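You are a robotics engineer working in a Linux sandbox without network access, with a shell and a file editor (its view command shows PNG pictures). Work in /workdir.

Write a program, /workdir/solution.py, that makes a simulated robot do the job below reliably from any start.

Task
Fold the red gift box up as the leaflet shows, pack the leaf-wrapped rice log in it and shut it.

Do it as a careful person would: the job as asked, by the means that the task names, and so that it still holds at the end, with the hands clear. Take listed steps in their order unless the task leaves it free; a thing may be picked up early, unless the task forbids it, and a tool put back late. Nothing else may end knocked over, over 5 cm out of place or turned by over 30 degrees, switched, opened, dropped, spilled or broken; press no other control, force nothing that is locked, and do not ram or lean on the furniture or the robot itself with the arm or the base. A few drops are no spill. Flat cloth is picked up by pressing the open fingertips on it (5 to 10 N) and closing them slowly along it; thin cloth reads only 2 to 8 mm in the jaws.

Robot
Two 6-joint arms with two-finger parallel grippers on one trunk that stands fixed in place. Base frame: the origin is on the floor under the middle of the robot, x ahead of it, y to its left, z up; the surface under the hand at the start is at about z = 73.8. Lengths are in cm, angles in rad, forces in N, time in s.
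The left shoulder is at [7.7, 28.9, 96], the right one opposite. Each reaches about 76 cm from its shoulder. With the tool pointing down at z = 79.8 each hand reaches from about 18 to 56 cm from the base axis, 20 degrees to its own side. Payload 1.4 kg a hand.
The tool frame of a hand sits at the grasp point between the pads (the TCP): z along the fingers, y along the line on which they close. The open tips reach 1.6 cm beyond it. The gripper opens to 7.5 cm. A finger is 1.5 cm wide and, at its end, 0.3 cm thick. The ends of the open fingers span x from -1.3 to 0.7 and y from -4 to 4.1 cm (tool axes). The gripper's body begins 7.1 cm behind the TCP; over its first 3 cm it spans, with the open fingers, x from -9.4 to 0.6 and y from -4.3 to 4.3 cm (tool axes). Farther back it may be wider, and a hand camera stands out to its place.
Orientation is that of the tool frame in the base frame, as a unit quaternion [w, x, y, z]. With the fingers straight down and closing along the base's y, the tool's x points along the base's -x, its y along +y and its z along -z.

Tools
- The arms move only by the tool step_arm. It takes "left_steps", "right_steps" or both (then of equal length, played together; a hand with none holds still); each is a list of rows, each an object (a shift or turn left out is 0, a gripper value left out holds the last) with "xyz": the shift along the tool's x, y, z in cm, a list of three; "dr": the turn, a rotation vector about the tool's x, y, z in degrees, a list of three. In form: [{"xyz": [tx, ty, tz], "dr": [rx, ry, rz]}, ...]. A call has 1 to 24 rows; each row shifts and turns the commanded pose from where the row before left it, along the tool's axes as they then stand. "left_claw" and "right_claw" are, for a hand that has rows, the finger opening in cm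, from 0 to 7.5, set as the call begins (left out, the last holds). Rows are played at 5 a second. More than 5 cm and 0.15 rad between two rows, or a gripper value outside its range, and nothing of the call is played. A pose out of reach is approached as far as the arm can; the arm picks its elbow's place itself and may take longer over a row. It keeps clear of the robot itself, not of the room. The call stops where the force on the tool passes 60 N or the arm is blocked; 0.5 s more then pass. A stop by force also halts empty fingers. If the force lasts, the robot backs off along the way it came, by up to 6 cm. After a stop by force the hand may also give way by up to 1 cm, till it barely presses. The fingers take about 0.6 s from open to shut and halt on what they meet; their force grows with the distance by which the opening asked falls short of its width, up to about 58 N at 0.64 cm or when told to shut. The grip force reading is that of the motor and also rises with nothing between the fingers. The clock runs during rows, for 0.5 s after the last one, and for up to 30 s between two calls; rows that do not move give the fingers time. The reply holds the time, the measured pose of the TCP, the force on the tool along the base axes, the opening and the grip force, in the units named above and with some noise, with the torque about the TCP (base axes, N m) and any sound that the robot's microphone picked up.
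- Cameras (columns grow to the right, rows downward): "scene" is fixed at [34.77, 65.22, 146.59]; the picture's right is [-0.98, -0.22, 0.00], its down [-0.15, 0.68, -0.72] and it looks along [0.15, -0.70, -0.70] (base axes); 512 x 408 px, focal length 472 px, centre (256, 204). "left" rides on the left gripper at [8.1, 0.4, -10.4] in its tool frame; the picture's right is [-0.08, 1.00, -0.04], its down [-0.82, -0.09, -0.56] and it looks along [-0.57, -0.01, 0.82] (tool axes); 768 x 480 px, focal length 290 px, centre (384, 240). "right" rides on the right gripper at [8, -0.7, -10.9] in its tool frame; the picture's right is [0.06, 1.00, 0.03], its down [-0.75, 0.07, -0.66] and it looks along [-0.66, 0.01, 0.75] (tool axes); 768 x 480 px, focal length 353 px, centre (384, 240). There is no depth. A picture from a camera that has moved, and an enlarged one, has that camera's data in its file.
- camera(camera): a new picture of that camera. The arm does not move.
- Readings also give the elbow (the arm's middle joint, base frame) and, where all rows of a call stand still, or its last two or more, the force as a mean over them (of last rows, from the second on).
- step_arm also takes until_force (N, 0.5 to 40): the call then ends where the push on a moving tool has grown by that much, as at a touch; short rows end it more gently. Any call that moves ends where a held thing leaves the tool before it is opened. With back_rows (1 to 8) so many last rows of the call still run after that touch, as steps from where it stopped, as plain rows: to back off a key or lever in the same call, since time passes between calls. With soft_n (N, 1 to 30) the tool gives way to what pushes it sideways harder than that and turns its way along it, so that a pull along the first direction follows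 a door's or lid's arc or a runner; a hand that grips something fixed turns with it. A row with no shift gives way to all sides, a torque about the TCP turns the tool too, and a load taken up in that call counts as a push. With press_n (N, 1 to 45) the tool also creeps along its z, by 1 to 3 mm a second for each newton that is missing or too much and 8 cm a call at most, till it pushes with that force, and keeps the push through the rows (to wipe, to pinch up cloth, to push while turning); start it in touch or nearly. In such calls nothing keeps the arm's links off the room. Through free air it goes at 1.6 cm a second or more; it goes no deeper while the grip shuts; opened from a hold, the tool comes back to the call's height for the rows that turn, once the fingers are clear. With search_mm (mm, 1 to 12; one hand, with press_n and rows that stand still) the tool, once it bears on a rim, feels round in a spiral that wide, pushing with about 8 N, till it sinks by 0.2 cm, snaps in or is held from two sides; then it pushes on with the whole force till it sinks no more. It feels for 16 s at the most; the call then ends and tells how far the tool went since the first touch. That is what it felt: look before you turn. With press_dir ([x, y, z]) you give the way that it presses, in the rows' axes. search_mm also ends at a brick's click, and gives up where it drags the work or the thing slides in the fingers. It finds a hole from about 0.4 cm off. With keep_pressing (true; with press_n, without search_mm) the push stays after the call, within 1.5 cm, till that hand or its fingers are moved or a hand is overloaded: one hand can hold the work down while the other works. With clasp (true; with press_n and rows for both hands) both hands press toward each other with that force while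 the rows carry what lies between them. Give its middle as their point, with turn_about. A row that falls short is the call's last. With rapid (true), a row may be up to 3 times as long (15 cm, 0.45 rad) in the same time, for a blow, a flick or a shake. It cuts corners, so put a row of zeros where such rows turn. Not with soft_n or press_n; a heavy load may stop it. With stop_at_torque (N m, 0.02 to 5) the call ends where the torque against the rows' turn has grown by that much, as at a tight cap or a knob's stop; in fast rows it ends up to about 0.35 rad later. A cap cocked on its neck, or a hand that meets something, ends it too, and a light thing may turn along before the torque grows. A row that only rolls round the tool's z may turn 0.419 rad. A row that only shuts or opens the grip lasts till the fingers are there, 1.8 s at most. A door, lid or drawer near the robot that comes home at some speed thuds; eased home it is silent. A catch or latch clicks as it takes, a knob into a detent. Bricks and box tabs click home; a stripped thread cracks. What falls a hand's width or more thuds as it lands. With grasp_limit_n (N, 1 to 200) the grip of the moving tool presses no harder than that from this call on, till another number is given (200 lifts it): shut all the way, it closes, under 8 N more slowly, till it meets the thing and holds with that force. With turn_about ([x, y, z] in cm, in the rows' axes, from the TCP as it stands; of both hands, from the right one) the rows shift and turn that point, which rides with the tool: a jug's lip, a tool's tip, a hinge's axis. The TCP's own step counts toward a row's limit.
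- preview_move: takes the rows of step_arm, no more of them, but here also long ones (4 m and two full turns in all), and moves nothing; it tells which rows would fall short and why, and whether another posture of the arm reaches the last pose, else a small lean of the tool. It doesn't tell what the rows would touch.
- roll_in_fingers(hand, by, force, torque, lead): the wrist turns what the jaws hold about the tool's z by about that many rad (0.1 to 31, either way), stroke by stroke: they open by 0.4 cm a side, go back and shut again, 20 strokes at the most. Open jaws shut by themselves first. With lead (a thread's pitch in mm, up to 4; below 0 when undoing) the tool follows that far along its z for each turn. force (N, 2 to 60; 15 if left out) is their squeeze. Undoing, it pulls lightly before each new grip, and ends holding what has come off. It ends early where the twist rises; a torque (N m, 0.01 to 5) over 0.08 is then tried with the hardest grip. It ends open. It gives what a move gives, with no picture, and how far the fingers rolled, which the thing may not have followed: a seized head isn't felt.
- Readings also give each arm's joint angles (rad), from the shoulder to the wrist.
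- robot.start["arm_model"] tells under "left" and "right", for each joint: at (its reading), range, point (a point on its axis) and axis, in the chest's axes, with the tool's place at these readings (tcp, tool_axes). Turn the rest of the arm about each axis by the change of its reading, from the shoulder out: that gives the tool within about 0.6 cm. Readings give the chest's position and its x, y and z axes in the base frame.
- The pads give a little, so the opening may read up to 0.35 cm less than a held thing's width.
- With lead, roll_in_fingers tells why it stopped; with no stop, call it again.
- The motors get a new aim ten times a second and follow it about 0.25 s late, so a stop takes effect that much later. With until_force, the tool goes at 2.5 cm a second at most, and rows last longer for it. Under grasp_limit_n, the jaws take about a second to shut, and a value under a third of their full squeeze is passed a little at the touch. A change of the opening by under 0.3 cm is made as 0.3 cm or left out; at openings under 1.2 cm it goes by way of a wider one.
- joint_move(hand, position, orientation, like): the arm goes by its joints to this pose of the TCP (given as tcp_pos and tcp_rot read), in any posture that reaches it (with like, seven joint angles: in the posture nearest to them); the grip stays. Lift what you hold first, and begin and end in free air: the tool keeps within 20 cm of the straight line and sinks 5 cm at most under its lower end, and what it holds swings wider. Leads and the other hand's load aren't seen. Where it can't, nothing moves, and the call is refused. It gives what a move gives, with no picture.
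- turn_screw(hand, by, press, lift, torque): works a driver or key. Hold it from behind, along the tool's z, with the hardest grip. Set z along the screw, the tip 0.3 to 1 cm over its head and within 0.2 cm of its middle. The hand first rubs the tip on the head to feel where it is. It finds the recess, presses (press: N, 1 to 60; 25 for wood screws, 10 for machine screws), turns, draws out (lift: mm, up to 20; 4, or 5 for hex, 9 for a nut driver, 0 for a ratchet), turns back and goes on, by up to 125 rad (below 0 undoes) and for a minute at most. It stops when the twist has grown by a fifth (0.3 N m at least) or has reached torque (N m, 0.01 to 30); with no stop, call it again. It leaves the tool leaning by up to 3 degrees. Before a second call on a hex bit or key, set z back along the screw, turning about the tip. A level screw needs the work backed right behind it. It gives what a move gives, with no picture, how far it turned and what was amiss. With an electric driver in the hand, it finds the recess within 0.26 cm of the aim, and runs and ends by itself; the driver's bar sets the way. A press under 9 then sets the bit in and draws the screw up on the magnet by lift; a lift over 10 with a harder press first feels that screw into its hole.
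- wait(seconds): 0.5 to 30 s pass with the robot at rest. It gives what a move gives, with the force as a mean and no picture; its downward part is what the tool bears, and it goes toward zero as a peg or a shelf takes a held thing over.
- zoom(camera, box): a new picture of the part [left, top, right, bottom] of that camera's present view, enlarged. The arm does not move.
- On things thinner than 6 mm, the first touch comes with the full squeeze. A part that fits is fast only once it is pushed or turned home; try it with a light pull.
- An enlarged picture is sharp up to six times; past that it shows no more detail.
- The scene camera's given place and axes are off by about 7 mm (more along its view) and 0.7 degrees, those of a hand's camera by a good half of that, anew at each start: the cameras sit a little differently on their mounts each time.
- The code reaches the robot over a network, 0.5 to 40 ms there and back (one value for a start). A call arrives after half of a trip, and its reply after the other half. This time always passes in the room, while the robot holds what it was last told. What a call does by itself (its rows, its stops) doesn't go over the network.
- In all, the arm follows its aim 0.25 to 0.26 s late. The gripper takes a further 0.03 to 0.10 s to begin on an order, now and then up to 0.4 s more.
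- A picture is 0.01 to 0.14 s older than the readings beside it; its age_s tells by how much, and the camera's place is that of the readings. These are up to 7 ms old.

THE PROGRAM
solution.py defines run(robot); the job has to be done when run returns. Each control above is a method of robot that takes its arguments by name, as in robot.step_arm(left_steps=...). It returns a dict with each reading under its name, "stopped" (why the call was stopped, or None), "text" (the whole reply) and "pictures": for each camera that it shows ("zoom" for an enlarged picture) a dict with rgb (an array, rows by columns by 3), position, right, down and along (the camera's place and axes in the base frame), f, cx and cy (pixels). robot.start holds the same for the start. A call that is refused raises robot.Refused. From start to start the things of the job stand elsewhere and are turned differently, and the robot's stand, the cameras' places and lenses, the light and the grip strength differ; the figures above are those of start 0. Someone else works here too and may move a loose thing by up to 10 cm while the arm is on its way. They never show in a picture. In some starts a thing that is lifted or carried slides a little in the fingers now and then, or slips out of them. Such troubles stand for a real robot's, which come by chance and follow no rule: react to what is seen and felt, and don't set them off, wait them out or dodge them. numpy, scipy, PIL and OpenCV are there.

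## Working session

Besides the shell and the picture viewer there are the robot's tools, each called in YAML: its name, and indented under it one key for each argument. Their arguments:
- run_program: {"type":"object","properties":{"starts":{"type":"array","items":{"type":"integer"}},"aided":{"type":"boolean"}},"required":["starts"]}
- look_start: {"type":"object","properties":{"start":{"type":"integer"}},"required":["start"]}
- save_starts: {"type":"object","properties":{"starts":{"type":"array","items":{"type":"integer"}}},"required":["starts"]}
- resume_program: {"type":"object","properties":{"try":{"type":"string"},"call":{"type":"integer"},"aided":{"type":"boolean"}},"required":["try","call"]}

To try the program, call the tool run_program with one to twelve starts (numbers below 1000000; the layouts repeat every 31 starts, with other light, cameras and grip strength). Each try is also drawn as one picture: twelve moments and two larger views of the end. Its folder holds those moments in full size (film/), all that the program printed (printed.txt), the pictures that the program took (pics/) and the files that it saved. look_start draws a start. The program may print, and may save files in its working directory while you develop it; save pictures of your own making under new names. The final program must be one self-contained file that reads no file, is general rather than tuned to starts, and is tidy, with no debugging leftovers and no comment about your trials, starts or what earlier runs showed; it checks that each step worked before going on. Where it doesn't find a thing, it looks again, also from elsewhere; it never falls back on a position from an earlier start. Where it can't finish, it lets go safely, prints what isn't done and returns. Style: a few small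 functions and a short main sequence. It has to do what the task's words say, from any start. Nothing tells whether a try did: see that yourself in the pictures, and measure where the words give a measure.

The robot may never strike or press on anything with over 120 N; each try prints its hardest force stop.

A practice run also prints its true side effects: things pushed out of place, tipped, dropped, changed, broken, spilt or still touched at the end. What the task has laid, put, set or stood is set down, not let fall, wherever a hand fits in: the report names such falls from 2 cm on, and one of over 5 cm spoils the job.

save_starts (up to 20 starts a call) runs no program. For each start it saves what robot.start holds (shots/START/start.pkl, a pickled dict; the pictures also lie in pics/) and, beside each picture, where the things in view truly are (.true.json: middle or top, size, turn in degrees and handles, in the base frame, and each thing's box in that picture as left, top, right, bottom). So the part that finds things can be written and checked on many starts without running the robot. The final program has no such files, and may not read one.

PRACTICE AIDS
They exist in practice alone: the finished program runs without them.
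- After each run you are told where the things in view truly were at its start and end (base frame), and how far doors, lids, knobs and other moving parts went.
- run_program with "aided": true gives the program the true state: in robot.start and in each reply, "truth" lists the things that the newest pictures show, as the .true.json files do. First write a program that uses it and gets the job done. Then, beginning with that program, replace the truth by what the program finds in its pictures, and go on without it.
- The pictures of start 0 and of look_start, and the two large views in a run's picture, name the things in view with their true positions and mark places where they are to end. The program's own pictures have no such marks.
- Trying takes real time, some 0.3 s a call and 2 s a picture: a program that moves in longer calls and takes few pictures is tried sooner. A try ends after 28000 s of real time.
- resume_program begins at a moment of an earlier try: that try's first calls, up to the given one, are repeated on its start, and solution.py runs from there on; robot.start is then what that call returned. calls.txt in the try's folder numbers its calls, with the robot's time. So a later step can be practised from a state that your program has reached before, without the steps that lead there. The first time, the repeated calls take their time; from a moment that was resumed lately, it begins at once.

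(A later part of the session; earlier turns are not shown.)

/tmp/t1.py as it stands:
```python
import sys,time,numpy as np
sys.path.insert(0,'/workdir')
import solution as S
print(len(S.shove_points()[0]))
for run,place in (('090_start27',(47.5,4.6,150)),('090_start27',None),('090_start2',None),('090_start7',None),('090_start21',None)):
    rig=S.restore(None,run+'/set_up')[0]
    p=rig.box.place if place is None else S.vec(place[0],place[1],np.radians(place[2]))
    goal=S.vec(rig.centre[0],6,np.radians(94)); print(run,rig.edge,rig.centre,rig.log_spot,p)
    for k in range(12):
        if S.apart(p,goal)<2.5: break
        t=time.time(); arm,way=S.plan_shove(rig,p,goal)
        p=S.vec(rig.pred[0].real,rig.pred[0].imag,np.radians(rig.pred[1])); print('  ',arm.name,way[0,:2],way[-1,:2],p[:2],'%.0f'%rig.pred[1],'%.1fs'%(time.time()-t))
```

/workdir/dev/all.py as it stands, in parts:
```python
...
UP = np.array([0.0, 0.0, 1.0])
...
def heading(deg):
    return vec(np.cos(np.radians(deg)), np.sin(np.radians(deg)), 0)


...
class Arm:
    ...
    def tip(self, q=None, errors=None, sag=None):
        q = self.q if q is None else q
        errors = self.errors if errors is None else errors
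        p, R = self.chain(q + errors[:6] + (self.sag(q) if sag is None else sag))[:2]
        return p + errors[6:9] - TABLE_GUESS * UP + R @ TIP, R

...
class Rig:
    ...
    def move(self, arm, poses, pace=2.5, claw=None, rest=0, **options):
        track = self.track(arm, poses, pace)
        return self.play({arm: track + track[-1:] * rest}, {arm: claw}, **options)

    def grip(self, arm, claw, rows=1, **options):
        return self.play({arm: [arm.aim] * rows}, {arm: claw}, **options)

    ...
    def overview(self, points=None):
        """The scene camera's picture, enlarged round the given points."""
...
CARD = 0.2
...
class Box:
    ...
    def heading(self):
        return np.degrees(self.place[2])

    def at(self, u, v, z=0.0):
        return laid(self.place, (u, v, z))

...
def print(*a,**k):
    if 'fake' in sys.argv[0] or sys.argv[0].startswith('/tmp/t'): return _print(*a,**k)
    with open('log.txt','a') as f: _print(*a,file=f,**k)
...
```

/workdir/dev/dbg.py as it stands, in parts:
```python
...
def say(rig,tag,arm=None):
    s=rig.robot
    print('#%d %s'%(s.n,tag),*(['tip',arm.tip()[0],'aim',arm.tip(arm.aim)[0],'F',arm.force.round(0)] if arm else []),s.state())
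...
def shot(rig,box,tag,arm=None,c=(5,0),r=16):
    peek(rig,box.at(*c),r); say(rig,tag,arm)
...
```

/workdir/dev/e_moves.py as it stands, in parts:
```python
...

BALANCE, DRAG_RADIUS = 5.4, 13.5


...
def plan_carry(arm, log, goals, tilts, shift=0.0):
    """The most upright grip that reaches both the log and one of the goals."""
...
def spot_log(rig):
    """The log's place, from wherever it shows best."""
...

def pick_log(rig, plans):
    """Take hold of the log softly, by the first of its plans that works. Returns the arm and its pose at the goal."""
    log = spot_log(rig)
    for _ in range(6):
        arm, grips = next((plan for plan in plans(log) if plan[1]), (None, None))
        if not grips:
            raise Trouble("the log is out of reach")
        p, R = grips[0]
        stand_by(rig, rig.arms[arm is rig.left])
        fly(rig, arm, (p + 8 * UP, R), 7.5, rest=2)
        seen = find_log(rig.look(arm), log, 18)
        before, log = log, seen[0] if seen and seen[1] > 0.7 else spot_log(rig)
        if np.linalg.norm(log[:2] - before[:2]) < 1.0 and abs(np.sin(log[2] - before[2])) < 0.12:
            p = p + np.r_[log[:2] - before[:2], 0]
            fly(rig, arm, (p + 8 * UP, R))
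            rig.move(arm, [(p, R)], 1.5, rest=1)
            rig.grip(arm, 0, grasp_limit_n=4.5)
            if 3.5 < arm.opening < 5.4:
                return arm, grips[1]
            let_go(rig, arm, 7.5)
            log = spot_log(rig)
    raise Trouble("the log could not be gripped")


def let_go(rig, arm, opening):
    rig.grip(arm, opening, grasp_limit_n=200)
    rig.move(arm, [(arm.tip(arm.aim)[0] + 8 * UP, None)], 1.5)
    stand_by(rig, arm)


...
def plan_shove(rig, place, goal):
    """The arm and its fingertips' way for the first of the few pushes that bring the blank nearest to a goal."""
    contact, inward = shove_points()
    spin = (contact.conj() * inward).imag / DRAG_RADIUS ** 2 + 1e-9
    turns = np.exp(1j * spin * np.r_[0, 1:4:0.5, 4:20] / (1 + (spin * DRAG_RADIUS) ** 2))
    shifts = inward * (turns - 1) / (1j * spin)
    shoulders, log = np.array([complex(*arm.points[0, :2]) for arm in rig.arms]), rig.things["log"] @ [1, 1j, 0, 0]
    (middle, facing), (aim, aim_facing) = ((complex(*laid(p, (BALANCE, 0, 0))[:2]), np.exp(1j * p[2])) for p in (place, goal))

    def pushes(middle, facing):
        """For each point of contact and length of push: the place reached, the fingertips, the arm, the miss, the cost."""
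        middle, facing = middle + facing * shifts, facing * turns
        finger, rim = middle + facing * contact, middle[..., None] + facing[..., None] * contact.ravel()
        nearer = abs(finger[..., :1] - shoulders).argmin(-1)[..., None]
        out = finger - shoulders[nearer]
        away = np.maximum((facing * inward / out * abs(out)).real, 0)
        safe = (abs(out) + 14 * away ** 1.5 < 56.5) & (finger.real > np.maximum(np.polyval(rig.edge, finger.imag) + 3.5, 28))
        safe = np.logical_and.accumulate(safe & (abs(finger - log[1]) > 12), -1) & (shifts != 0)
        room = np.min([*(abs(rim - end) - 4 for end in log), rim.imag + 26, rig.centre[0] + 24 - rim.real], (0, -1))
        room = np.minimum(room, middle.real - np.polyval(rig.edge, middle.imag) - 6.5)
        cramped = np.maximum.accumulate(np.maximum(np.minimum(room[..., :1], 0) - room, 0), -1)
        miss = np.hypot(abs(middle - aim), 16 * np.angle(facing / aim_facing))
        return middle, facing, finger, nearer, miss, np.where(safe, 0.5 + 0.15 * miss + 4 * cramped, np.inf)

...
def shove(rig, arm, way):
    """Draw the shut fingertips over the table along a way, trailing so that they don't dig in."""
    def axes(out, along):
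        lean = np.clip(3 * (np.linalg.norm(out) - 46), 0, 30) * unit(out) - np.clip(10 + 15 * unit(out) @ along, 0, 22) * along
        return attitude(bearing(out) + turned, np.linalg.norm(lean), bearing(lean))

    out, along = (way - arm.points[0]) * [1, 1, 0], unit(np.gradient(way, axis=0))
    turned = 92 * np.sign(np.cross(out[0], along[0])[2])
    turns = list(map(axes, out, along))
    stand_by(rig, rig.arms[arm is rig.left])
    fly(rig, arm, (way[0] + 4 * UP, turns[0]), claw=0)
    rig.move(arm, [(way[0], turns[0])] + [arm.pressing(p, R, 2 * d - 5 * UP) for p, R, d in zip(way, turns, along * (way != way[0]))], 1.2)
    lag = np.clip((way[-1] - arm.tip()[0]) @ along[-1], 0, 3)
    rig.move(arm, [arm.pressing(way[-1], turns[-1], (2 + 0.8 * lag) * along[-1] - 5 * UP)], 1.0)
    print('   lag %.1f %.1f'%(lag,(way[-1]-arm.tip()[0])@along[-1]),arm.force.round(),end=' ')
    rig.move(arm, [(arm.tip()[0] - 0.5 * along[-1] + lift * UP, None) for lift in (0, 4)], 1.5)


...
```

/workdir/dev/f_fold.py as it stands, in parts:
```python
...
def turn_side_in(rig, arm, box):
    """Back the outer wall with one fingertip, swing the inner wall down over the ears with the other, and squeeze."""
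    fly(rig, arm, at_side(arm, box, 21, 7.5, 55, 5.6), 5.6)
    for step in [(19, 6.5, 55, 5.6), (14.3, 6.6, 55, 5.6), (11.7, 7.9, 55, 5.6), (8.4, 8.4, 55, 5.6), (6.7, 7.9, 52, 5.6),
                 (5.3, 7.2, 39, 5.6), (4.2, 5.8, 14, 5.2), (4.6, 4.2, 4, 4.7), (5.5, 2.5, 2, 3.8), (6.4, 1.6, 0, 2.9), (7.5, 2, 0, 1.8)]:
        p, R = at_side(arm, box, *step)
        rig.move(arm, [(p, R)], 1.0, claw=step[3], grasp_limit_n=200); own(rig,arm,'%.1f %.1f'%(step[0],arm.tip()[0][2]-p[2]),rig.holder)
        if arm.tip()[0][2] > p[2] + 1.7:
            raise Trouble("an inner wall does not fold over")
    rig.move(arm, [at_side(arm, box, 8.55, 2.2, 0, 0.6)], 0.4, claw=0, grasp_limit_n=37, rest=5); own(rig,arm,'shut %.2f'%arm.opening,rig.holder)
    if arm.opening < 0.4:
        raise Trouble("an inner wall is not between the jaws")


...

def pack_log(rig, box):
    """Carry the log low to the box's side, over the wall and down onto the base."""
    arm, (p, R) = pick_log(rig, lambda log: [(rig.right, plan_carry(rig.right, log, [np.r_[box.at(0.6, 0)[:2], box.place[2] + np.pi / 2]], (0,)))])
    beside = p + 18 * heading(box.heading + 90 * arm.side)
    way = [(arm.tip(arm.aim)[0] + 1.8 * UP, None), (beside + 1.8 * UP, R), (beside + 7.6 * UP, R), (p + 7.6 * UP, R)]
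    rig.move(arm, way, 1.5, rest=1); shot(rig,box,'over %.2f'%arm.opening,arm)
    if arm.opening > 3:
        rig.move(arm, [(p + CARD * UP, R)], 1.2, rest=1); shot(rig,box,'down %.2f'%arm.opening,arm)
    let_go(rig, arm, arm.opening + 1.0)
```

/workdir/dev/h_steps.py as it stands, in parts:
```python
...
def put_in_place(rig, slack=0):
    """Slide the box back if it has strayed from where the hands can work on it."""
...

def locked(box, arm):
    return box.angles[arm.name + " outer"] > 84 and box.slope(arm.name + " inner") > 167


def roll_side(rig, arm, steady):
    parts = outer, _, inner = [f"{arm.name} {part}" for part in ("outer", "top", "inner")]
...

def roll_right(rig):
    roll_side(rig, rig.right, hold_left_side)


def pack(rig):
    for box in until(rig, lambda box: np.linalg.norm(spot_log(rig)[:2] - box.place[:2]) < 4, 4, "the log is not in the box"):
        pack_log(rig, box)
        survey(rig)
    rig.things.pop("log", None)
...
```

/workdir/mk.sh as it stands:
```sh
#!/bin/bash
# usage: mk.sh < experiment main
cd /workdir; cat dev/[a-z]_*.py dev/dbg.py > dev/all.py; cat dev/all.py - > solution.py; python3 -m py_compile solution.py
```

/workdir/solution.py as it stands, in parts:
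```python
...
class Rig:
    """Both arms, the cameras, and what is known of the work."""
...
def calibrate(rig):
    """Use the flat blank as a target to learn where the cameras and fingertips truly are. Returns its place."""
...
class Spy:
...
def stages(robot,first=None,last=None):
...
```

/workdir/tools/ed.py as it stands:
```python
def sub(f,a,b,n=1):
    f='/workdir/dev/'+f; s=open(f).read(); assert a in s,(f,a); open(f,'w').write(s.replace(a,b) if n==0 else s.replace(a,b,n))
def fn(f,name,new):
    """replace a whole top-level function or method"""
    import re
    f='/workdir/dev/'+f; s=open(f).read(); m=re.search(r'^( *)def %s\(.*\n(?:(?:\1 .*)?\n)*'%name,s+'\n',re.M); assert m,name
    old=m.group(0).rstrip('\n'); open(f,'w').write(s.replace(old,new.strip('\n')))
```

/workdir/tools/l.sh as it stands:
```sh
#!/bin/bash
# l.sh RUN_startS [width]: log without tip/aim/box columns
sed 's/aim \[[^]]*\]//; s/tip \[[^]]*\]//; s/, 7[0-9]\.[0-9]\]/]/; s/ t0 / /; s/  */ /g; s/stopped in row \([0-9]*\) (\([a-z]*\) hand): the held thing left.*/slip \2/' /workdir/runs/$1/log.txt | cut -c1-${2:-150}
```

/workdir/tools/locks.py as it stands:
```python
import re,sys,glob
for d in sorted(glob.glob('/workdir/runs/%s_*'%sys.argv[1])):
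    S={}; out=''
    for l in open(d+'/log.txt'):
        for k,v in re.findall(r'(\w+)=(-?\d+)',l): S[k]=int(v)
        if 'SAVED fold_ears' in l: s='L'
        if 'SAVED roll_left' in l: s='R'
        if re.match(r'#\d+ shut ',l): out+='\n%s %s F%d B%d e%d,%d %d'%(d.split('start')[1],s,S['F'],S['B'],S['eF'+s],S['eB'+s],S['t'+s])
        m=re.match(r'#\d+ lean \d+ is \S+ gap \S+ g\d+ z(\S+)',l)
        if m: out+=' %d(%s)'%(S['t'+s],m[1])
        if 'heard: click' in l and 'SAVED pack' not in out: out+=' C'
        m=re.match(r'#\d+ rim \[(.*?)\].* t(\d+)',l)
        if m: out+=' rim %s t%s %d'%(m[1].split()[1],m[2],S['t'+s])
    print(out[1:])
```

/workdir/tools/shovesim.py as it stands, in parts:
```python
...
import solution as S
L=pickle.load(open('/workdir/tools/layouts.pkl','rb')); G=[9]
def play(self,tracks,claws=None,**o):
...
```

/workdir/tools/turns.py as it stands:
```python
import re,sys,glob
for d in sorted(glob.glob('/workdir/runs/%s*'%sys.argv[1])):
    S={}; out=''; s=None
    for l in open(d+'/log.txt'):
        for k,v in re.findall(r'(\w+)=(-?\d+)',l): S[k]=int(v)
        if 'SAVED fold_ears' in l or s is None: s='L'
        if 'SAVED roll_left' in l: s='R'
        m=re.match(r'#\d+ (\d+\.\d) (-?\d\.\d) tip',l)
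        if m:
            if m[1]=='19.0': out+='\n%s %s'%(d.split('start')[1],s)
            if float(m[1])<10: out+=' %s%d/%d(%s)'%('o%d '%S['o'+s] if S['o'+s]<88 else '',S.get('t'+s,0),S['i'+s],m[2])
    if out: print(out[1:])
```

```bash
cd /workdir && python3 tools/turns.py 091 | sed 's/([^)]*)//g' | cut -c1-100 | head -30;  python3 tools/locks.py 091 | sed 's/([^)]*)//g; s/ e90,90//' | tr '\n' ';'
```

```text
10 L 6/24 24/38 36/41 56/40 56/41 56/40 56/48 56/65
10 L 94/86 94/86 94/86 94/86 94/86 94/86 94/86 94/86
10 L 96/84 96/84 96/84 96/84 95/84 95/84 95/84 95/84
10 R 3/22 18/43 29/45 47/48 65/50 88/52 100/51 95/70
11 L 4/24 24/41 35/44 53/44 71/45 95/45 101/51 95/70
11 R 6/19 26/31 44/30 64/29 84/29 103/32 104/46 101/62
12 L 8/19 8/28 8/28 8/27 8/27 8/36 8/51 8/69
12 R 7/19 28/29 43/30 65/29 83/29 103/33 103/48 100/63
14 L 4/26 16/47 22/55 22/76 21/96 20/122 18/134 32/134
14 R 5/24 19/40 29/45 49/48 65/50 87/52 100/54 91/77
15 L 5/17 19/28 47/27 72/26 93/25 103/40 103/54 93/74
15 R 6/19 24/31 43/31 66/29 85/28 104/34 103/46 100/63
15 R 94/85 94/85 94/85 94/85 94/85 94/85 94/85 94/85
16 L 6/28 18/43 34/45 53/46 72/46 97/45 101/54 97/68
16 R 8/20 30/29 47/29 67/28 85/28 103/33 103/47 94/72
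18 L 6/21 27/34 41/36 64/35 82/35 98/41 100/52 94/72
18 L 92/87 92/87 92/87 92/87 92/87 92/87 92/87 92/87
18 L 96/84 96/84 96/84 96/84 95/84 95/84 95/84 95/84
18 L 96/84 96/84 96/84 95/84 95/84 95/84 95/84 95/84
18 R 7/22 31/33 43/34 64/33 82/33 103/35 103/48 98/66
5 L 6/29 17/46 26/50 38/60 43/75 43/100 41/114 41/128
5 R 6/23 22/37 36/39 56/39 74/39 99/39 103/47 100/63
5 R 95/85 95/85 95/85 95/85 95/85 95/85 94/85 94/85
6 L 5/23 20/40 32/43 50/45 68/46 91/47 101/52 93/73
6 R 5/20 23/34 37/37 58/37 75/37 100/36 103/47 97/68
7 L 5/22 18/39 31/43 53/44 71/45 93/46 101/51 91/76
7 R 3/24 13/45 17/56 16/80 15/99 14/125 13/138 30/135
7 R o59 35/74 o74 35/74 o80 35/74 o85 35/74 o87 39/83 o87 44/98 47/107 50/115
7 R o60 37/74 o74 37/74 o80 37/74 o86 37/74 40/82 o87 45/98 49/107 52/114
7 R o58 37/74 o74 37/74 o80 37/74 o86 37/74 o87 40/82 o87 46/97 49/106 52/114
10 L F88 B89 74 75 80 C 88 rim -0.47 t0 94;10 L F91 B89 93 93 97 97 97 97 97;10 L F91 B90 95 95 97 97 97 97 97 rim -0.27 t0 96;10 R F91 B89 73 74 79 86 C 95 rim 0.42 t0 95;11 L F87 B89 72 73 77 84 C 92 rim -0.34 t0 95;11 R F88 B89 74 73 77 85 C 93 rim 0.5 t0 95;12 L F87 B89 8 75 80 C 88 rim -0.41 t0 95 rim -0.3 t0 96 rim -0.33 t0 96;12 R F90 B89 e90,89 82 82 87 C 94 rim 0.35 t0 96;14 L F86 B89 53 54 58 66 77 85 C 88 rim -0.44 t0 94;14 R F88 B89 72 73 76 83 C 93 rim 0.34 t0 94;15 L F88 B89 75 77 82 C 91 rim -0.35 t0 96;15 R F88 B89 72 73 77 85 C 95 rim 0.5 t0 95;15 R F89 B89 e89,89 94 94 97 97 97 97 97 rim 0.26 t0 95;16 L F89 B90 73 74 78 86 C 95 rim -0.34 t0 95;16 R F89 B89 74 75 79 C 88 rim 0.38 t0 94;18 L F86 B90 e92,93 76 74 78 85 C 92;18 L F88 B89 92 92 96 97 97 97 97;18 L F88 B89 95 96 97 97 97 97 97;18 L F88 B89 95 95 97 97 97 97 97 rim -0.38 t0 96;18 R F88 B89 82 73 73 78 86 C 93 rim 0.52 t0 94;;5 L F88 B89 56 57 62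 72 84 C 92 rim -0.32 t0 94;5 R F88 B89 74 74 79 87 C 96 rim 0.37 t0 95;5 R F90 B89 e89,89 95 96 97 97 97 97 97 rim 0.45 t0 95 rim 0.39 t0 95;6 L F87 B89 74 75 79 86 C 92 rim -0.55 t0 94;6 R F88 B89 76 75 79 87 C 94 rim 0.33 t0 95;7 L F87 B89 73 74 77 83 C 89 rim -0.32 t0 94;7 R F88 B90 52 54 57 60 63 64 65;7 R F88 B90 54 54 57 61 64 66 66;7 R F89 B90 56 56 59 62 65 67 67;7 R F89 B90 56 55 59 63 67 68 69;7 R F90 B90 56 56 59 63 67 69 70;7 R F90 B90 59 58 60 64 68 70 71;7 R F90 B91 58 58 61 64 68 69 70;7 R F90 B91 58 57 60 65 68 70 71;7 R F89 B91 59 59 62 66 69 71 72;7 R F89 B91 60 60 62 66 70 72 73;7 R F88 B91 61 60 63 66 70 73 74;7 R F88 B91 61 61 63 68 70 73 74;7 R F88 B91 62 61 64 69 71 73 74;7 R F88 B91 61 60 63 68 71 73 74;8 L F88 B89 74 76 80 C 89 rim -0.42 t0 95;8 R F88 B89 75 75 80 C 88;8 R F89 B89 e89,89 94 94 97 97 97 97 97 rim 0.55 t0 95;
```

```bash
cd /workdir; grep -h -A1 "eased [0-9]\| rim " runs/091_start{5,8,10,12,15,18}/log.txt | grep -o "{.*}" | tr '\n' ' ' | cut -c1-1500; echo; grep -h "   lag" runs/09[01]_start{0,1,2,3,5,6,8,10,11,12,13,14,15,16,17,18,19,21}/log.txt 2>/dev/null | awk '{print $3}' | sort -n | awk '{a[NR]=$1} END {print NR,a[int(NR*.05)],a[int(NR*.25)],a[int(NR*.5)],a[int(NR*.75)],a[int(NR*.95)]}'
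```

```text
{} {} {oR:90>94 iR:179>185} {iR:179>151} {oR:90>95 iR:179>186} {oR:90>95 iR:179>86} {oR:90>95 iR:179>185} {} {iL:179>184} {oR?:90>96 iR?:179>93} {oR?:90>95 iR?:179>186} {iR?:179>185} {iL:179>184} {iL:179>127} {iL:179>109} {iL:179>187} {iL:179>183} {iR:179>184} {oR:90>94 iR:179>185} {iL:179>185} {iL:179>134} {iL:179>131} {iL:179>186} {iR:179>183} {iR:179>184} {iL:179>184} {iL:179>186} {} {iR?:179>158} {iR?:179>185} {iR?:179>184} {iL:179>138} {iL:179>112} {iL:179>115} {iL:179>186} {iL:179>186} {} {} 

145 -1.2 1.0 1.6 2.2 3.9
```

```bash
cd /workdir && cat > /tmp/e3.py <<'E'
import sys; sys.path.insert(0,'/workdir/tools')
from ed import *
M,F,H='e_moves.py','f_fold.py','h_steps.py'
sub(M,'np.r_[0, 1:4:0.5, 4:20]','np.r_[0, 1.5:4:0.5, 4:20]')
sub(M,'(finger.real > np.maximum(np.polyval(rig.edge, finger.imag) + 3.5, 28))','(finger.real > 28) & (abs(finger.real - np.polyval(rig.edge, finger.imag)) > 3.5)')
sub(M,'2 * d - 5 * UP','4 * d - 5 * UP')
sub(M,'(2 + 0.8 * lag)','(4 + 1.3 * lag)')
sub(M,'grasp_limit_n=4.5)',"grasp_limit_n=LOG_SQUEEZE); say(rig,'log grip %.2f %.1f'%(arm.opening,rig.reply[arm.name+'_grip_force']),arm)")
sub(M,'BALANCE, DRAG_RADIUS = 5.4, 13.5','BALANCE, DRAG_RADIUS = 5.4, 13.5\nLOG_SQUEEZE = 4.5')
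sub(F,'''[(19, 6.5, 55, 5.6), (14.3, 6.6, 55, 5.6), (11.7, 7.9, 55, 5.6), (8.4, 8.4, 55, 5.6), (6.7, 7.9, 52, 5.6),
                 (5.3, 7.2, 39, 5.6)''','''[(19, 5.8, 55, 5.6), (13.7, 5.8, 55, 5.6), (11.4, 7.1, 55, 5.6), (8.7, 7.4, 55, 5.6), (7.5, 6.6, 52, 5.6),
                 (5.3, 7.0, 39, 5.6)''')
fn(F,'pack_log','''
def pack_log(rig, box):
    """Carry the log to the box's side, over the wall and down onto the base."""
    arm, (p, R) = pick_log(rig, lambda log: [(rig.right, plan_carry(rig.right, log, [np.r_[box.at(0.6, 0)[:2], box.place[2] + np.pi / 2]], (0,)))])
    beside = p + 18 * heading(box.heading + 90 * arm.side)
    rig.move(arm, [(arm.tip(arm.aim)[0] + 5 * UP, None), (beside + 10.5 * UP, R), (p + 10.5 * UP, R)], 1.5, rest=1); shot(rig,box,'over %.2f %s'%(arm.opening,log_truth(rig)),arm)
    if arm.opening > 3:
        rig.move(arm, [(p + CARD * UP, R)], 1.2, rest=1); shot(rig,box,'down %.2f %s'%(arm.opening,log_truth(rig)),arm)
    let_go(rig, arm, arm.opening + 1.0)
''')
fn(H,'locked','''
def locked(box, arm):
    """A side that is not locked springs open."""
    return box.angles[arm.name + " outer"] > 80
''')
fn(H,'roll_right','''
def roll_right(rig):
    """This side is rolled farther left, so that the leaning hand clears the things on the right of the table."""
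    rig.goal[1] = 11
    put_in_place(rig)
    roll_side(rig, rig.right, hold_left_side)
    rig.goal[1] = 3
''')
E
python3 /tmp/e3.py; cat >> dev/dbg.py <<'E'
def log_truth(rig):
    if not rig.robot.T: return ''
    rig.overview(); t=rig.robot.T['leaf-wrapped rice log']; return 'log %s t%d'%(t['centre'],t['tilt'])
E
cat tools/sweep.py | head -40
```

```text
"""reachability of the steps over box places and arm errors"""
import os; os.environ['OMP_NUM_THREADS']=os.environ['OPENBLAS_NUM_THREADS']='1'
import sys,time,numpy as np,traceback,collections,itertools
A=sys.argv[1:]; sys.path.insert(0,'/workdir'); sys.argv=['fake']
import solution as S
G={}
def play(self,tracks,claws=None,**o):
    for arm,t in tracks.items():
        arm.aim=arm.q=t[-1]
        e=arm.errors; arm.errors=0*e
        b=np.concatenate([arm.bulk(q) for q in t[::2]+t[-1:]]); arm.errors=e
        g=(np.hypot(np.maximum(b[:,0]-17,0),np.maximum(b[:,2]-12,0))+np.minimum(0,np.maximum(b[:,0]-17,b[:,2]-12))-b[:,3]).min()
        n=[f.name for f in traceback.extract_stack() if f.name not in('move','track','fly','play','travel','grip')][-1]
        if g<2: G[n]=min(G.get(n,9),round(g,1))
        if (claws or {}).get(arm) is not None: arm.opening=claws[arm] if claws[arm] or o.get('grasp_limit_n') not in (4,7,37) else 0.6 if o["grasp_limit_n"]==37 else 4.5
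    return True
S.Rig.play=play; S.Rig.anchor=lambda *a:None
S.shot=S.own=S.say=S.print=S.save=lambda *a,**k: None
def survey(rig,*a,**k): S.expect(rig,*a,**k); S.stand_by(rig); return rig.box
S.survey=survey
def travel(rig,arm,goal,claw=None,rest=0): rig.play({arm:[goal]},{arm:claw})
S.travel=travel
def one(job):
    G.clear(); place,seed=job; rng=np.random.default_rng(seed)
    rig=S.restore(None,'075_start7/lay_ready')[0]
    for a in rig.arms: a.errors[:6]=rng.normal(size=6)*np.radians([1,1,1,2,2,2]); a.errors[6:9]=rng.normal(size=3)*0.8
    rig.box=S.Box((place[0],place[1],np.radians(place[2])))
    rig.goal=rig.box.place
    if place[2]>45: steps=S.raise_front,S.raise_back
    else:
        rig.box.angles.update(front=86,back=70,lid=-8,tuck=15); steps=S.lift_sides,S.fold_ears,S.roll_left,S.roll_right,S.fold_flaps,S.shut
    try:
        for st in steps: st(rig)
        if place[2]>45: S.turn_box(rig,rig.box,S.vec(43,3,0))
    except S.Trouble as e: return [f.name for f in traceback.extract_tb(e.__traceback__) if f.name not in('move','track','fly')][-1]
    return tuple(G.items())
if __name__=='__main__':
    import multiprocessing as mp
    P=eval(A[0]); n=int(A[1]) if len(A)>1 else 8; pool=mp.Pool(2)
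    for p in P:
```

```bash
cd /workdir && cat > /tmp/main.py <<'E'
@guarded
def run(robot):
    global LOG_SQUEEZE
    rig=Rig(Spy(robot)); RIG[:]=[rig]
    if rig.robot.T['red gift box']['centre'][0]>50: return stages(robot,None,'lay_ready')
    calibrate(rig)
    for LOG_SQUEEZE in (2,3,4.5,3,4.5,6):
        arm,(p,R)=pick_log(rig,lambda log:[(rig.right,plan_carry(rig.right,log,[log],(0,10,-10,20,-20)))])
        p,R=arm.tip(arm.aim)
        rig.move(arm,[(p+3.5*UP,R)],1.2,rest=5); say(rig,'up %s %.2f %.1f %s'%(LOG_SQUEEZE,arm.opening,rig.reply[arm.name+'_grip_force'],log_truth(rig)),arm)
        rig.move(arm,[(p,R)],1.2,rest=1); let_go(rig,arm,6.5)
E
./mk.sh < /tmp/main.py && python3 tools/sweep.py "[(42,3,0),(45,3,0),(47,3,6),(47,3,-6)]" 6; sed -i 's/rig.goal\[1\] = 11/rig.goal[1] = 13.5/' solution.py;  python3 tools/sweep.py "[(45,3,0)]" 6; ./mk.sh < /tmp/main.py; python3 /tmp/t1.py | head -16
```

```text
(42, 3, 0) {} {'fold_ear': (1.3, 1.9), 'lock_side': (0.7, 1.7)}
(45, 3, 0) {} {}
(47, 3, 6) {'shut': 1} {}
(47, 3, -6) {'fold_ear': 3} {}
(45, 3, 0) {} {}
42
090_start27 (np.float64(-0.08000000000000018), 37) [46.67  3.  ] [ 65.31 -19.22   0.7 ] [47.5   4.6   2.62]
   left [29.81 -0.67] [30.45 19.52] [46.65 11.01] 110 1.7s
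   left [41.77 38.61] [48.55 29.69] [47.47  2.96] 98 1.4s
   right [45.19 -9.9 ] [43.5  -5.25] [46.76  6.12] 94 1.6s
090_start27 (np.float64(-0.08000000000000018), 37) [46.67  3.  ] [ 65.31 -19.22   0.7 ] [55.67  8.53 -2.6 ]
   right [51.69 -9.5 ] [41.97 -5.77] [52.61  9.11] -168 1.5s
   right [32.42 -4.83] [28.95  6.3 ] [52.56 10.97] 171 1.5s
   right [56.11 -7.97] [41.99 -7.31] [47.69 10.61] 147 1.5s
   left [29.72  6.38] [30.73 24.64] [47.05 16.38] 111 1.5s
   left [41.74 43.9 ] [48.02 36.  ] [47.98  9.25] 100 1.6s
   left [56.35 31.75] [57.13 26.14] [46.63  5.97] 94 1.7s
090_start2 (np.float64(-0.0400000000000002), 39) [47.  3.] [ 65.64 -19.22   0.7 ] [48.95 11.71  0.13]
   left [58.53 25.91] [42.4  14.05] [42.68 -1.85] 41 1.4s
   right [ 43.22 -19.21] [50.14 -7.16] [45.95  8.45] 53 1.5s
   left [35.33 24.52] [29.39  5.54] [47.62  0.91] 91 1.4s
```

```bash
cd /workdir && tail -12 solution.py | head -5; cp solution.py /tmp/sol_092.py; (timeout 560 python3 tools/shovesim.py "[2,7,21,27,15,18,14]" 4 nolog)
```

```text
    rig.overview(); t=rig.robot.T['leaf-wrapped rice log']; return 'log %s t%d'%(t['centre'],t['tilt'])
@guarded
def run(robot):
    global LOG_SQUEEZE
    rig=Rig(Spy(robot)); RIG[:]=[rig]
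2.142857142857143 7.0 lrlr PLAT -1.5
```

run_program:
  starts: [8,11,27]
  aided: true

```text
start 8: the program ran to its end; ended at 180 s after 123 calls; force stops 0; side effects: rice log broken; picture: runs/092_start8/film.png
truly, at the start (base frame, cm): red gift box middle [33.5, 9.3, 74.0], turned -85.0 degrees; leaf-wrapped rice log middle [54.9, -6.5, 76.1], turned -104.0 degrees; red gift box inside top [33.9, 9.3, 74.1], turned -85.0 degrees; red gift box left outer wall middle [32.4, 21.2, 74.0], turned to -0.0 degrees (shut 90.0, open 0.0); red gift box left wall top middle [32.1, 24.2, 74.0], turned to -0.0 degrees (shut 90.0, open 0.0); red gift box left inner wall middle [31.9, 27.2, 74.0], turned to -0.0 degrees (shut 90.0, open 0.0); red gift box left back ear middle [40.2, 21.0, 74.0], turned to 0.0 degrees (shut 90.0, open 0.0); red gift box left front ear middle [24.7, 19.6, 74.0], turned to -0.0 degrees (shut 90.0, open 0.0); red gift box back wall middle [41.4, 10.0, 74.0], turned to -0.0 degrees (shut 90.0, open 0.0); red gift box left lid wing middle [48.4, 21.0, 74.0], turned to 0.0 degrees (shut 90.0, open 0.0); red gift box front wall middle [25.6, 8.6, 74.0], turned to 0.0 degrees (shut 90.0, open 0.0); glass with sweet milk middle [38.2, -46.9, 77.9], turned -87.0 degrees; red gift box lid middle [49.2, 10.7, 74.0], turned to -0.0 degrees (shut 90.0, open 0.0); filter chamber middle [40.9, -37.7, 76.5], turned -86.0 degrees; red gift box right outer wall middle [34.5, -2.6, 74.0], turned to -0.0 degrees (shut 90.0, open 0.0); red gift box right back ear middle [42.2, -1.1, 74.0], turned to 0.0 degrees (shut 90.0, open 0.0)
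truly, at the end (base frame, cm): red gift box middle [33.5, 9.3, 74.0], turned -85.0 degrees; leaf-wrapped rice log middle [51.8, -9.1, 76.1], turned -104.0 degrees; red gift box inside top [33.9, 9.3, 74.1], turned -85.0 degrees; red gift box left inner wall middle [31.9, 27.2, 74.0], turned to -0.0 degrees (shut 90.0, open 0.0); red gift box left wall top middle [32.1, 24.2, 74.0], turned to -0.0 degrees (shut 90.0, open 0.0); red gift box left front ear middle [24.7, 19.6, 74.0], turned to -0.0 degrees (shut 90.0, open 0.0); red gift box left outer wall middle [32.4, 21.2, 74.0], turned to -0.0 degrees (shut 90.0, open 0.0); red gift box left back ear middle [40.2, 21.0, 74.0], turned to 0.0 degrees (shut 90.0, open 0.0); filter chamber middle [40.9, -37.7, 76.5], turned -86.0 degrees; red gift box front wall middle [25.6, 8.6, 74.0], turned to 0.0 degrees (shut 90.0, open 0.0); red gift box right inner wall middle [35.1, -8.7, 74.0], turned to -0.0 degrees (shut 90.0, open 0.0); glass with sweet milk middle [38.2, -46.9, 77.9], turned -87.0 degrees; red gift box back wall middle [41.4, 10.0, 74.0], turned to -0.0 degrees (shut 90.0, open 0.0); red gift box right wall top middle [34.8, -5.7, 74.0], turned to -0.0 degrees (shut 90.0, open 0.0); red gift box left lid wing middle [48.4, 21.0, 74.0], turned to 0.0 degrees (shut 90.0, open 0.0); red gift box right front ear middle [26.7, -2.4, 74.0], turned to -0.0 degrees (shut 90.0, open 0.0)
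truly, parts that move: red gift box left outer wall turns from 90 (shut) to 0 (open) degrees: -0 at the start, -0 to -0 on the way, -0 at the end; red gift box left wall top turns from 90 (shut) to 0 (open) degrees: -0 at the start, -0 to -0 on the way, -0 at the end; red gift box left inner wall turns from 90 (shut) to 0 (open) degrees: -0 at the start, -0 to -0 on the way, -0 at the end; red gift box left back ear turns from 90 (shut) to 0 (open) degrees: 0 at the start, 0 to 0 on the way, 0 at the end; red gift box left front ear turns from 90 (shut) to 0 (open) degrees: -0 at the start, -0 to -0 on the way, -0 at the end; red gift box back wall turns from 90 (shut) to 0 (open) degrees: -0 at the start, -0 to -0 on the way, -0 at the end; red gift box left lid wing turns from 90 (shut) to 0 (open) degrees: 0 at the start, 0 to 0 on the way, 0 at the end; red gift box front wall turns from 90 (shut) to 0 (open) degrees: 0 at the start, 0 to 0 on the way, 0 at the end

start 11: the program ran to its end; ended at 196 s after 117 calls; force stops 0; side effects: rice log broken; picture: runs/092_start11/film.png
truly, at the start (base frame, cm): red gift box middle [40.0, 15.8, 74.1], turned -92.0 degrees; leaf-wrapped rice log middle [51.9, -12.9, 76.2], turned -5.0 degrees; red gift box inside top [40.4, 15.8, 74.2], turned -92.0 degrees; glass with sweet milk middle [33.7, -52.8, 78.4], turned -64.0 degrees; filter chamber middle [39.7, -34.9, 76.9], turned -110.0 degrees; red gift box left front ear middle [32.6, 27.1, 74.1], turned to -0.0 degrees (shut 90.0, open 0.0); red gift box left outer wall middle [40.4, 27.8, 74.1], turned to -0.0 degrees (shut 90.0, open 0.0); red gift box left wall top middle [40.5, 30.9, 74.1], turned to -0.0 degrees (shut 90.0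, open 0.0); red gift box left inner wall middle [40.6, 33.9, 74.1], turned to -0.0 degrees (shut 90.0, open 0.0); red gift box front wall middle [32.1, 16.1, 74.1], turned to 0.0 degrees (shut 90.0, open 0.0); red gift box left back ear middle [48.2, 26.6, 74.1], turned to 0.0 degrees (shut 90.0, open 0.0); red gift box back wall middle [48.0, 15.6, 74.1], turned to -0.0 degrees (shut 90.0, open 0.0); red gift box left lid wing middle [56.3, 25.7, 74.1], turned to 0.0 degrees (shut 90.0, open 0.0); red gift box right front ear middle [31.9, 5.0, 74.1], turned to -0.0 degrees (shut 90.0, open 0.0); red gift box right outer wall middle [39.7, 3.9, 74.1], turned to -0.0 degrees (shut 90.0, open 0.0); red gift box lid middle [55.8, 15.3, 74.1], turned to -0.0 degrees (shut 90.0, open 0.0)
truly, at the end (base frame, cm): red gift box middle [40.0, 15.8, 74.1], turned -92.0 degrees; leaf-wrapped rice log middle [46.7, -19.6, 76.2], turned -8.0 degrees; red gift box inside top [40.4, 15.8, 74.2], turned -92.0 degrees; red gift box left front ear middle [32.6, 27.1, 74.1], turned to -0.0 degrees (shut 90.0, open 0.0); red gift box front wall middle [32.1, 16.1, 74.1], turned to 0.0 degrees (shut 90.0, open 0.0); filter chamber middle [39.7, -34.9, 76.9], turned -110.0 degrees; red gift box left outer wall middle [40.4, 27.8, 74.1], turned to -0.0 degrees (shut 90.0, open 0.0); red gift box left wall top middle [40.5, 30.9, 74.1], turned to -0.0 degrees (shut 90.0, open 0.0); red gift box left inner wall middle [40.6, 33.9, 74.1], turned to -0.0 degrees (shut 90.0, open 0.0); red gift box left back ear middle [48.2, 26.6, 74.1], turned to 0.0 degrees (shut 90.0, open 0.0); red gift box right front ear middle [31.9, 5.0, 74.1], turned to -0.0 degrees (shut 90.0, open 0.0); red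 gift box back wall middle [48.0, 15.6, 74.1], turned to -0.0 degrees (shut 90.0, open 0.0); red gift box right outer wall middle [39.7, 3.9, 74.1], turned to -0.0 degrees (shut 90.0, open 0.0); glass with sweet milk middle [33.7, -52.8, 78.4], turned -64.0 degrees; red gift box right inner wall middle [39.5, -2.2, 74.1], turned to -0.0 degrees (shut 90.0, open 0.0); red gift box right wall top middle [39.6, 0.8, 74.1], turned to -0.0 degrees (shut 90.0, open 0.0)
truly, parts that move: red gift box left front ear turns from 90 (shut) to 0 (open) degrees: -0 at the start, -0 to -0 on the way, -0 at the end; red gift box left outer wall turns from 90 (shut) to 0 (open) degrees: -0 at the start, -0 to -0 on the way, -0 at the end; red gift box left wall top turns from 90 (shut) to 0 (open) degrees: -0 at the start, -0 to -0 on the way, -0 at the end; red gift box left inner wall turns from 90 (shut) to 0 (open) degrees: -0 at the start, -0 to -0 on the way, -0 at the end; red gift box front wall turns from 90 (shut) to 0 (open) degrees: 0 at the start, 0 to 0 on the way, 0 at the end; red gift box left back ear turns from 90 (shut) to 0 (open) degrees: 0 at the start, 0 to 0 on the way, 0 at the end; red gift box back wall turns from 90 (shut) to 0 (open) degrees: -0 at the start, -0 to -0 on the way, -0 at the end; red gift box left lid wing turns from 90 (shut) to 0 (open) degrees: 0 at the start, 0 to 0 on the way, 0 at the end

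start 27: the program ran to its end; ended at 248 s after 156 calls; force stops 0; side effects: none; picture: runs/092_start27/film.png
truly, at the start (base frame, cm): red gift box middle [55.3, 8.5, 73.6], turned 121.0 degrees; leaf-wrapped rice log middle [67.9, -16.1, 75.6], turned 73.0 degrees; red gift box inside top [55.0, 8.3, 73.7], turned 121.0 degrees; red gift box right back ear middle [42.9, 13.9, 73.6], turned to -0.0 degrees (shut 90.0, open 0.0); red gift box right lid wing middle [36.3, 9.1, 73.6], turned to -0.0 degrees (shut 90.0, open 0.0); red gift box right inner wall middle [45.9, 23.9, 73.6], turned to -0.0 degrees (shut 90.0, open 0.0); red gift box right wall top middle [47.5, 21.3, 73.6], turned to -0.0 degrees (shut 90.0, open 0.0); red gift box right outer wall middle [49.1, 18.7, 73.6], turned to 0.0 degrees (shut 90.0, open 0.0); red gift box lid middle [41.8, 0.3, 73.6], turned to -0.0 degrees (shut 90.0, open 0.0); red gift box back wall middle [48.5, 4.4, 73.6], turned to -0.0 degrees (shut 90.0, open 0.0); glass with sweet milk middle [47.7, -47.3, 77.3], turned -102.0 degrees; red gift box right front ear middle [56.2, 22.0, 73.6], turned to 0.0 degrees (shut 90.0, open 0.0); red gift box tuck flap middle [35.4, -3.6, 73.5], turned to 0.0 degrees (shut 90.0, open 0.0); red gift box front wall middle [62.1, 12.6, 73.6], turned to -0.0 degrees (shut 90.0, open 0.0); red gift box left lid wing middle [47.1, -8.6, 73.6], turned to -0.0 degrees (shut 90.0, open 0.0); filter chamber middle [57.2, -42.3, 75.9], turned -85.0 degrees
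truly, at the end (base frame, cm): red gift box middle [46.2, 7.6, 73.6], turned 1.0 degrees; leaf-wrapped rice log middle [64.7, -19.4, 75.6], turned 130.0 degrees; red gift box inside top [46.2, 8.0, 73.7], turned 1.0 degrees; red gift box left lid wing middle [35.5, 23.3, 73.6], turned to 0.0 degrees (shut 90.0, open 0.0); red gift box left back ear middle [35.0, 15.2, 73.6], turned to 0.0 degrees (shut 90.0, open 0.0); red gift box left inner wall middle [28.1, 7.2, 73.4], turned to -0.1 degrees (shut 90.0, open 0.0); red gift box lid middle [45.8, 23.4, 73.6], turned to 0.0 degrees (shut 90.0, open 0.0); red gift box left wall top middle [31.1, 7.3, 73.5], turned to -0.3 degrees (shut 90.0, open 0.0); red gift box tuck flap middle [45.7, 30.9, 73.6], turned to 0.0 degrees (shut 90.0, open 0.0); red gift box left outer wall middle [34.2, 7.4, 73.5], turned to -0.7 degrees (shut 90.0, open 0.0); red gift box back wall middle [46.0, 15.6, 73.6], turned to -0.0 degrees (shut 90.0, open 0.0); red gift box left front ear middle [35.3, -0.4, 73.6], turned to 0.1 degrees (shut 90.0, open 0.0); glass with sweet milk middle [47.7, -47.3, 77.3], turned -102.0 degrees; red gift box right lid wing middle [56.2, 23.7, 73.6], turned to 0.0 degrees (shut 90.0, open 0.0); red gift box front wall middle [46.3, -0.3, 73.6], turned to -0.1 degrees (shut 90.0, open 0.0); red gift box right back ear middle [57.1, 15.6, 73.6], turned to 0.0 degrees (shut 90.0, open 0.0)
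truly, parts that move: red gift box right back ear turns from 90 (shut) to 0 (open) degrees: -0 at the start, -0 to -0 on the way, 0 at the end; red gift box right lid wing turns from 90 (shut) to 0 (open) degrees: -0 at the start, -0 to -0 on the way, 0 at the end; red gift box right inner wall turns from 90 (shut) to 0 (open) degrees: -0 at the start, -0 to -0 on the way, -0 at the end; red gift box right wall top turns from 90 (shut) to 0 (open) degrees: -0 at the start, -0 to -0 on the way, -0 at the end; red gift box right outer wall turns from 90 (shut) to 0 (open) degrees: 0 at the start, 0 to 0 on the way, 0 at the end; red gift box lid turns from 90 (shut) to 0 (open) degrees: -0 at the start, -0.2 to -0 on the way, 0 at the end; red gift box back wall turns from 90 (shut) to 0 (open) degrees: -0 at the start, -0 to 0.1 on the way, -0 at the end; red gift box right front ear turns from 90 (shut) to 0 (open) degrees: 0 at the start, 0 to 0 on the way, 0 at the end
```

```bash
cd /workdir; for s in 8 11; do tools/l.sh 092_start$s 110 | sed 's/ box .*//'; done; tools/l.sh 092_start27 120 | grep "lag\|log"; sed -n 38,56p runs/092_start8/calls.txt | tr '\n' ';'
```

```text
#45 log grip 4.27 7.3 F [-3. -0. 0.]
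#47 up 2 4.22 5.6 log [54.2, -7.1] t2 F [ 2. 2. -3.]
#64 log grip 4.15 2.7 F [-3. -1. 1.]
#66 up 3 4.15 2.1 log [53.9, -7.5] t2 F [ 0. 0. -3.]
#77 log grip 4.13 2.9 F [4. 1. 1.]
#79 up 4.5 4.13 2.9 log [53.8, -7.7] t2 F [ 1. 0. -4.]
#90 log grip 4.01 8.6 F [-3. -3. 3.]
#92 up 3 3.91 5.8 log [53.0, -8.3] t1 F [-1. 0. -3.]
#103 log grip 4.01 2.8 F [-2. -1. 0.]
#105 up 4.5 4.01 3.4 log [52.4, -8.7] t2 F [ 1. 0. -3.]
#116 log grip 3.94 5.6 F [-6. -3. 2.]
#118 up 6 3.94 5.6 log [51.7, -9.1] t2 F [ 1. 0. -3.]
#45 log grip 4.54 2.1 F [-2. -1. 1.]
#47 up 2 4.52 2.0 log [50.4, -18.6] t16 F [-0. 0. -3.]
#58 log grip 3.87 9.3 F [ 6. -1. 0.]
#60 up 3 3.86 6.1 log [50.2, -18.8] t2 F [ 2. 0. -4.]
#71 log grip 3.91 4.8 F [ 1. -0. -0.]
#73 up 4.5 3.91 4.6 log [49.3, -19.0] t2 F [ 0. -0. -3.]
#84 log grip 3.96 2.9 F [ 0. -1. 2.]
#86 up 3 3.96 3.0 log [48.5, -19.1] t2 F [ 2. -1. -2.]
#97 log grip 3.90 4.7 F [2. 0. 0.]
#99 up 4.5 3.90 4.7 log [47.7, -19.2] t2 F [-0. 0. -3.]
#110 log grip 3.83 8.0 F [ 6. 1. -0.]
#112 up 6 3.83 8.4 log [47.0, -19.5] t2 F [ 0. 1. -4.]
#48 log grip 4.47 3.8 F [ 4. 1. -0.] box [55.3, 8.5] -149 
 lag 0.6 0.1 [ 9. -0. 6.] #65 shoved [52.57 8.73] -168.2 pred 53,9 -168 box [52.1, 8.7] -168 
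 lag 0.0 -3.1 [ 6. 11. -2.] #74 shoved [53.47 12.92] 165.0 pred 53,11 169 box [53.0, 12.9] 165 
 lag 0.0 -0.0 [ 4. -3. 6.] #84 shoved [48.47 14.04] 141.2 pred 48,13 140 box [48.0, 14.0] 142 
 lag 1.1 0.2 [-7. 7. 7.] #94 shoved [50.47 0.16] 115.5 pred 51,0 115 box [50.1, 0.1] 116 
 lag 1.2 -1.1 [ 4. -6. 11.] #103 shoved [47.62 4.7 ] 105.7 pred 48,4 108 box [47.2, 4.6] 106 
 lag 0.0 -2.4 [ 3. 5. -2.] #112 shoved [46.65 7.73] 90.8 pred 46,6 95 box [46.2, 7.6] 91 
38 52.4 s camera;39 55.2 s step_arm;40 56.0 s joint_move;41 59.5 s step_arm;42 59.5 s camera;43 60.3 s step_arm;44 62.2 s step_arm;45 64.8 s step_arm;46 66.9 s step_arm;47 66.9 s camera;48 69.0 s step_arm;49 69.9 s step_arm;50 71.7 s step_arm;51 74.8 s step_arm;52 75.5 s joint_move;53 75.5 s camera;54 79.3 s step_arm;55 79.3 s camera;56 79.4 s camera;
```

```bash
cd /workdir && cat > /tmp/e4.py <<'E'
import sys; sys.path.insert(0,'/workdir/tools')
from ed import *
M='e_moves.py'
sub(M,'''            rig.grip(arm, 0, grasp_limit_n=LOG_SQUEEZE); say(rig,'log grip %.2f %.1f'%(arm.opening,rig.reply[arm.name+'_grip_force']),arm)
            if 3.5 < arm.opening < 5.4:
''','''            if close_softly(rig, arm):
''')
sub(M,'def pick_log(','''def close_softly(rig, arm):
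    """Narrow the jaws step by step until they feel the log, so that they can't dent it. Returns whether they do."""
    for opening in WIDTHS:
        rig.grip(arm, opening, grasp_limit_n=LOG_SQUEEZE); print('%.2f:%.2f/%.1f'%(opening,arm.opening,rig.reply[arm.name+'_grip_force']),end=' ')
        if rig.reply[arm.name + "_grip_force"] > 2.6:
            return True
    return False


def pick_log(''')
E
python3 /tmp/e4.py; cat > /tmp/main.py <<'E'
@guarded
def run(robot):
    global LOG_SQUEEZE,WIDTHS
    rig=Rig(Spy(robot)); RIG[:]=[rig]
    calibrate(rig); spot=spot_log(rig)
    fine=[w+d for w in np.arange(4.7,3.6,-0.08) for d in (0.45,0)]
    for LOG_SQUEEZE,WIDTHS in ((4,fine),(200,fine),(4,fine),(4,np.arange(5.28,3.5,-.32)),(4,np.arange(5.28,3.5,-.32)),(4,np.arange(5.18,3.5,-.32)),(4,np.arange(5.18,3.5,-.32))):
        arm,(p,R)=pick_log(rig,lambda log:[(rig.right,plan_carry(rig.right,log,[spot],(0,10,-10,20,-20)))])
        rig.move(arm,[(p+3.5*UP,R)],1.2,rest=5); say(rig,'up %s %.2f %.1f %s'%(LOG_SQUEEZE,arm.opening,rig.reply[arm.name+'_grip_force'],log_truth(rig)),arm)
        rig.move(arm,[(p,R)],1.2,rest=1); let_go(rig,arm,6.5)
E
./mk.sh < /tmp/main.py
```

```text
(no output)
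```

run_program:
  starts: [8]
  aided: true

```text
start 8: the program ran to its end; ended at 403 s after 335 calls; force stops 0; side effects: rice log broken; picture: runs/093_start8/film.png
truly, at the start (base frame, cm): red gift box middle [33.5, 9.3, 74.0], turned -85.0 degrees; leaf-wrapped rice log middle [54.9, -6.5, 76.1], turned -104.0 degrees; red gift box inside top [33.9, 9.3, 74.1], turned -85.0 degrees; red gift box left outer wall middle [32.4, 21.2, 74.0], turned to -0.0 degrees (shut 90.0, open 0.0); red gift box left wall top middle [32.1, 24.2, 74.0], turned to -0.0 degrees (shut 90.0, open 0.0); red gift box left inner wall middle [31.9, 27.2, 74.0], turned to -0.0 degrees (shut 90.0, open 0.0); red gift box left back ear middle [40.2, 21.0, 74.0], turned to 0.0 degrees (shut 90.0, open 0.0); red gift box left front ear middle [24.7, 19.6, 74.0], turned to -0.0 degrees (shut 90.0, open 0.0); red gift box back wall middle [41.4, 10.0, 74.0], turned to -0.0 degrees (shut 90.0, open 0.0); red gift box left lid wing middle [48.4, 21.0, 74.0], turned to 0.0 degrees (shut 90.0, open 0.0); red gift box front wall middle [25.6, 8.6, 74.0], turned to 0.0 degrees (shut 90.0, open 0.0); glass with sweet milk middle [38.2, -46.9, 77.9], turned -87.0 degrees; red gift box lid middle [49.2, 10.7, 74.0], turned to -0.0 degrees (shut 90.0, open 0.0); filter chamber middle [40.9, -37.7, 76.5], turned -86.0 degrees; red gift box right outer wall middle [34.5, -2.6, 74.0], turned to -0.0 degrees (shut 90.0, open 0.0); red gift box right back ear middle [42.2, -1.1, 74.0], turned to 0.0 degrees (shut 90.0, open 0.0)
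truly, at the end (base frame, cm): red gift box middle [33.5, 9.3, 74.0], turned -85.0 degrees; leaf-wrapped rice log middle [54.3, -7.8, 76.1], turned -99.0 degrees; red gift box inside top [33.9, 9.3, 74.1], turned -85.0 degrees; red gift box left inner wall middle [31.9, 27.2, 74.0], turned to -0.0 degrees (shut 90.0, open 0.0); red gift box left wall top middle [32.1, 24.2, 74.0], turned to -0.0 degrees (shut 90.0, open 0.0); red gift box left front ear middle [24.7, 19.6, 74.0], turned to -0.0 degrees (shut 90.0, open 0.0); red gift box left outer wall middle [32.4, 21.2, 74.0], turned to -0.0 degrees (shut 90.0, open 0.0); red gift box left back ear middle [40.2, 21.0, 74.0], turned to 0.0 degrees (shut 90.0, open 0.0); filter chamber middle [40.9, -37.7, 76.5], turned -86.0 degrees; red gift box front wall middle [25.6, 8.6, 74.0], turned to 0.0 degrees (shut 90.0, open 0.0); red gift box right inner wall middle [35.1, -8.7, 74.0], turned to -0.0 degrees (shut 90.0, open 0.0); glass with sweet milk middle [38.2, -46.9, 77.9], turned -87.0 degrees; red gift box back wall middle [41.4, 10.0, 74.0], turned to -0.0 degrees (shut 90.0, open 0.0); red gift box right wall top middle [34.8, -5.7, 74.0], turned to -0.0 degrees (shut 90.0, open 0.0); red gift box left lid wing middle [48.4, 21.0, 74.0], turned to 0.0 degrees (shut 90.0, open 0.0); red gift box right front ear middle [26.7, -2.4, 74.0], turned to -0.0 degrees (shut 90.0, open 0.0)
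truly, parts that move: red gift box left outer wall turns from 90 (shut) to 0 (open) degrees: -0 at the start, -0 to -0 on the way, -0 at the end; red gift box left wall top turns from 90 (shut) to 0 (open) degrees: -0 at the start, -0 to -0 on the way, -0 at the end; red gift box left inner wall turns from 90 (shut) to 0 (open) degrees: -0 at the start, -0 to -0 on the way, -0 at the end; red gift box left back ear turns from 90 (shut) to 0 (open) degrees: 0 at the start, 0 to 0 on the way, 0 at the end; red gift box left front ear turns from 90 (shut) to 0 (open) degrees: -0 at the start, -0 to -0 on the way, -0 at the end; red gift box back wall turns from 90 (shut) to 0 (open) degrees: -0 at the start, -0 to -0 on the way, -0 at the end; red gift box left lid wing turns from 90 (shut) to 0 (open) degrees: 0 at the start, 0 to 0 on the way, 0 at the end; red gift box front wall turns from 90 (shut) to 0 (open) degrees: 0 at the start, 0 to 0 on the way, 0 at the end
```

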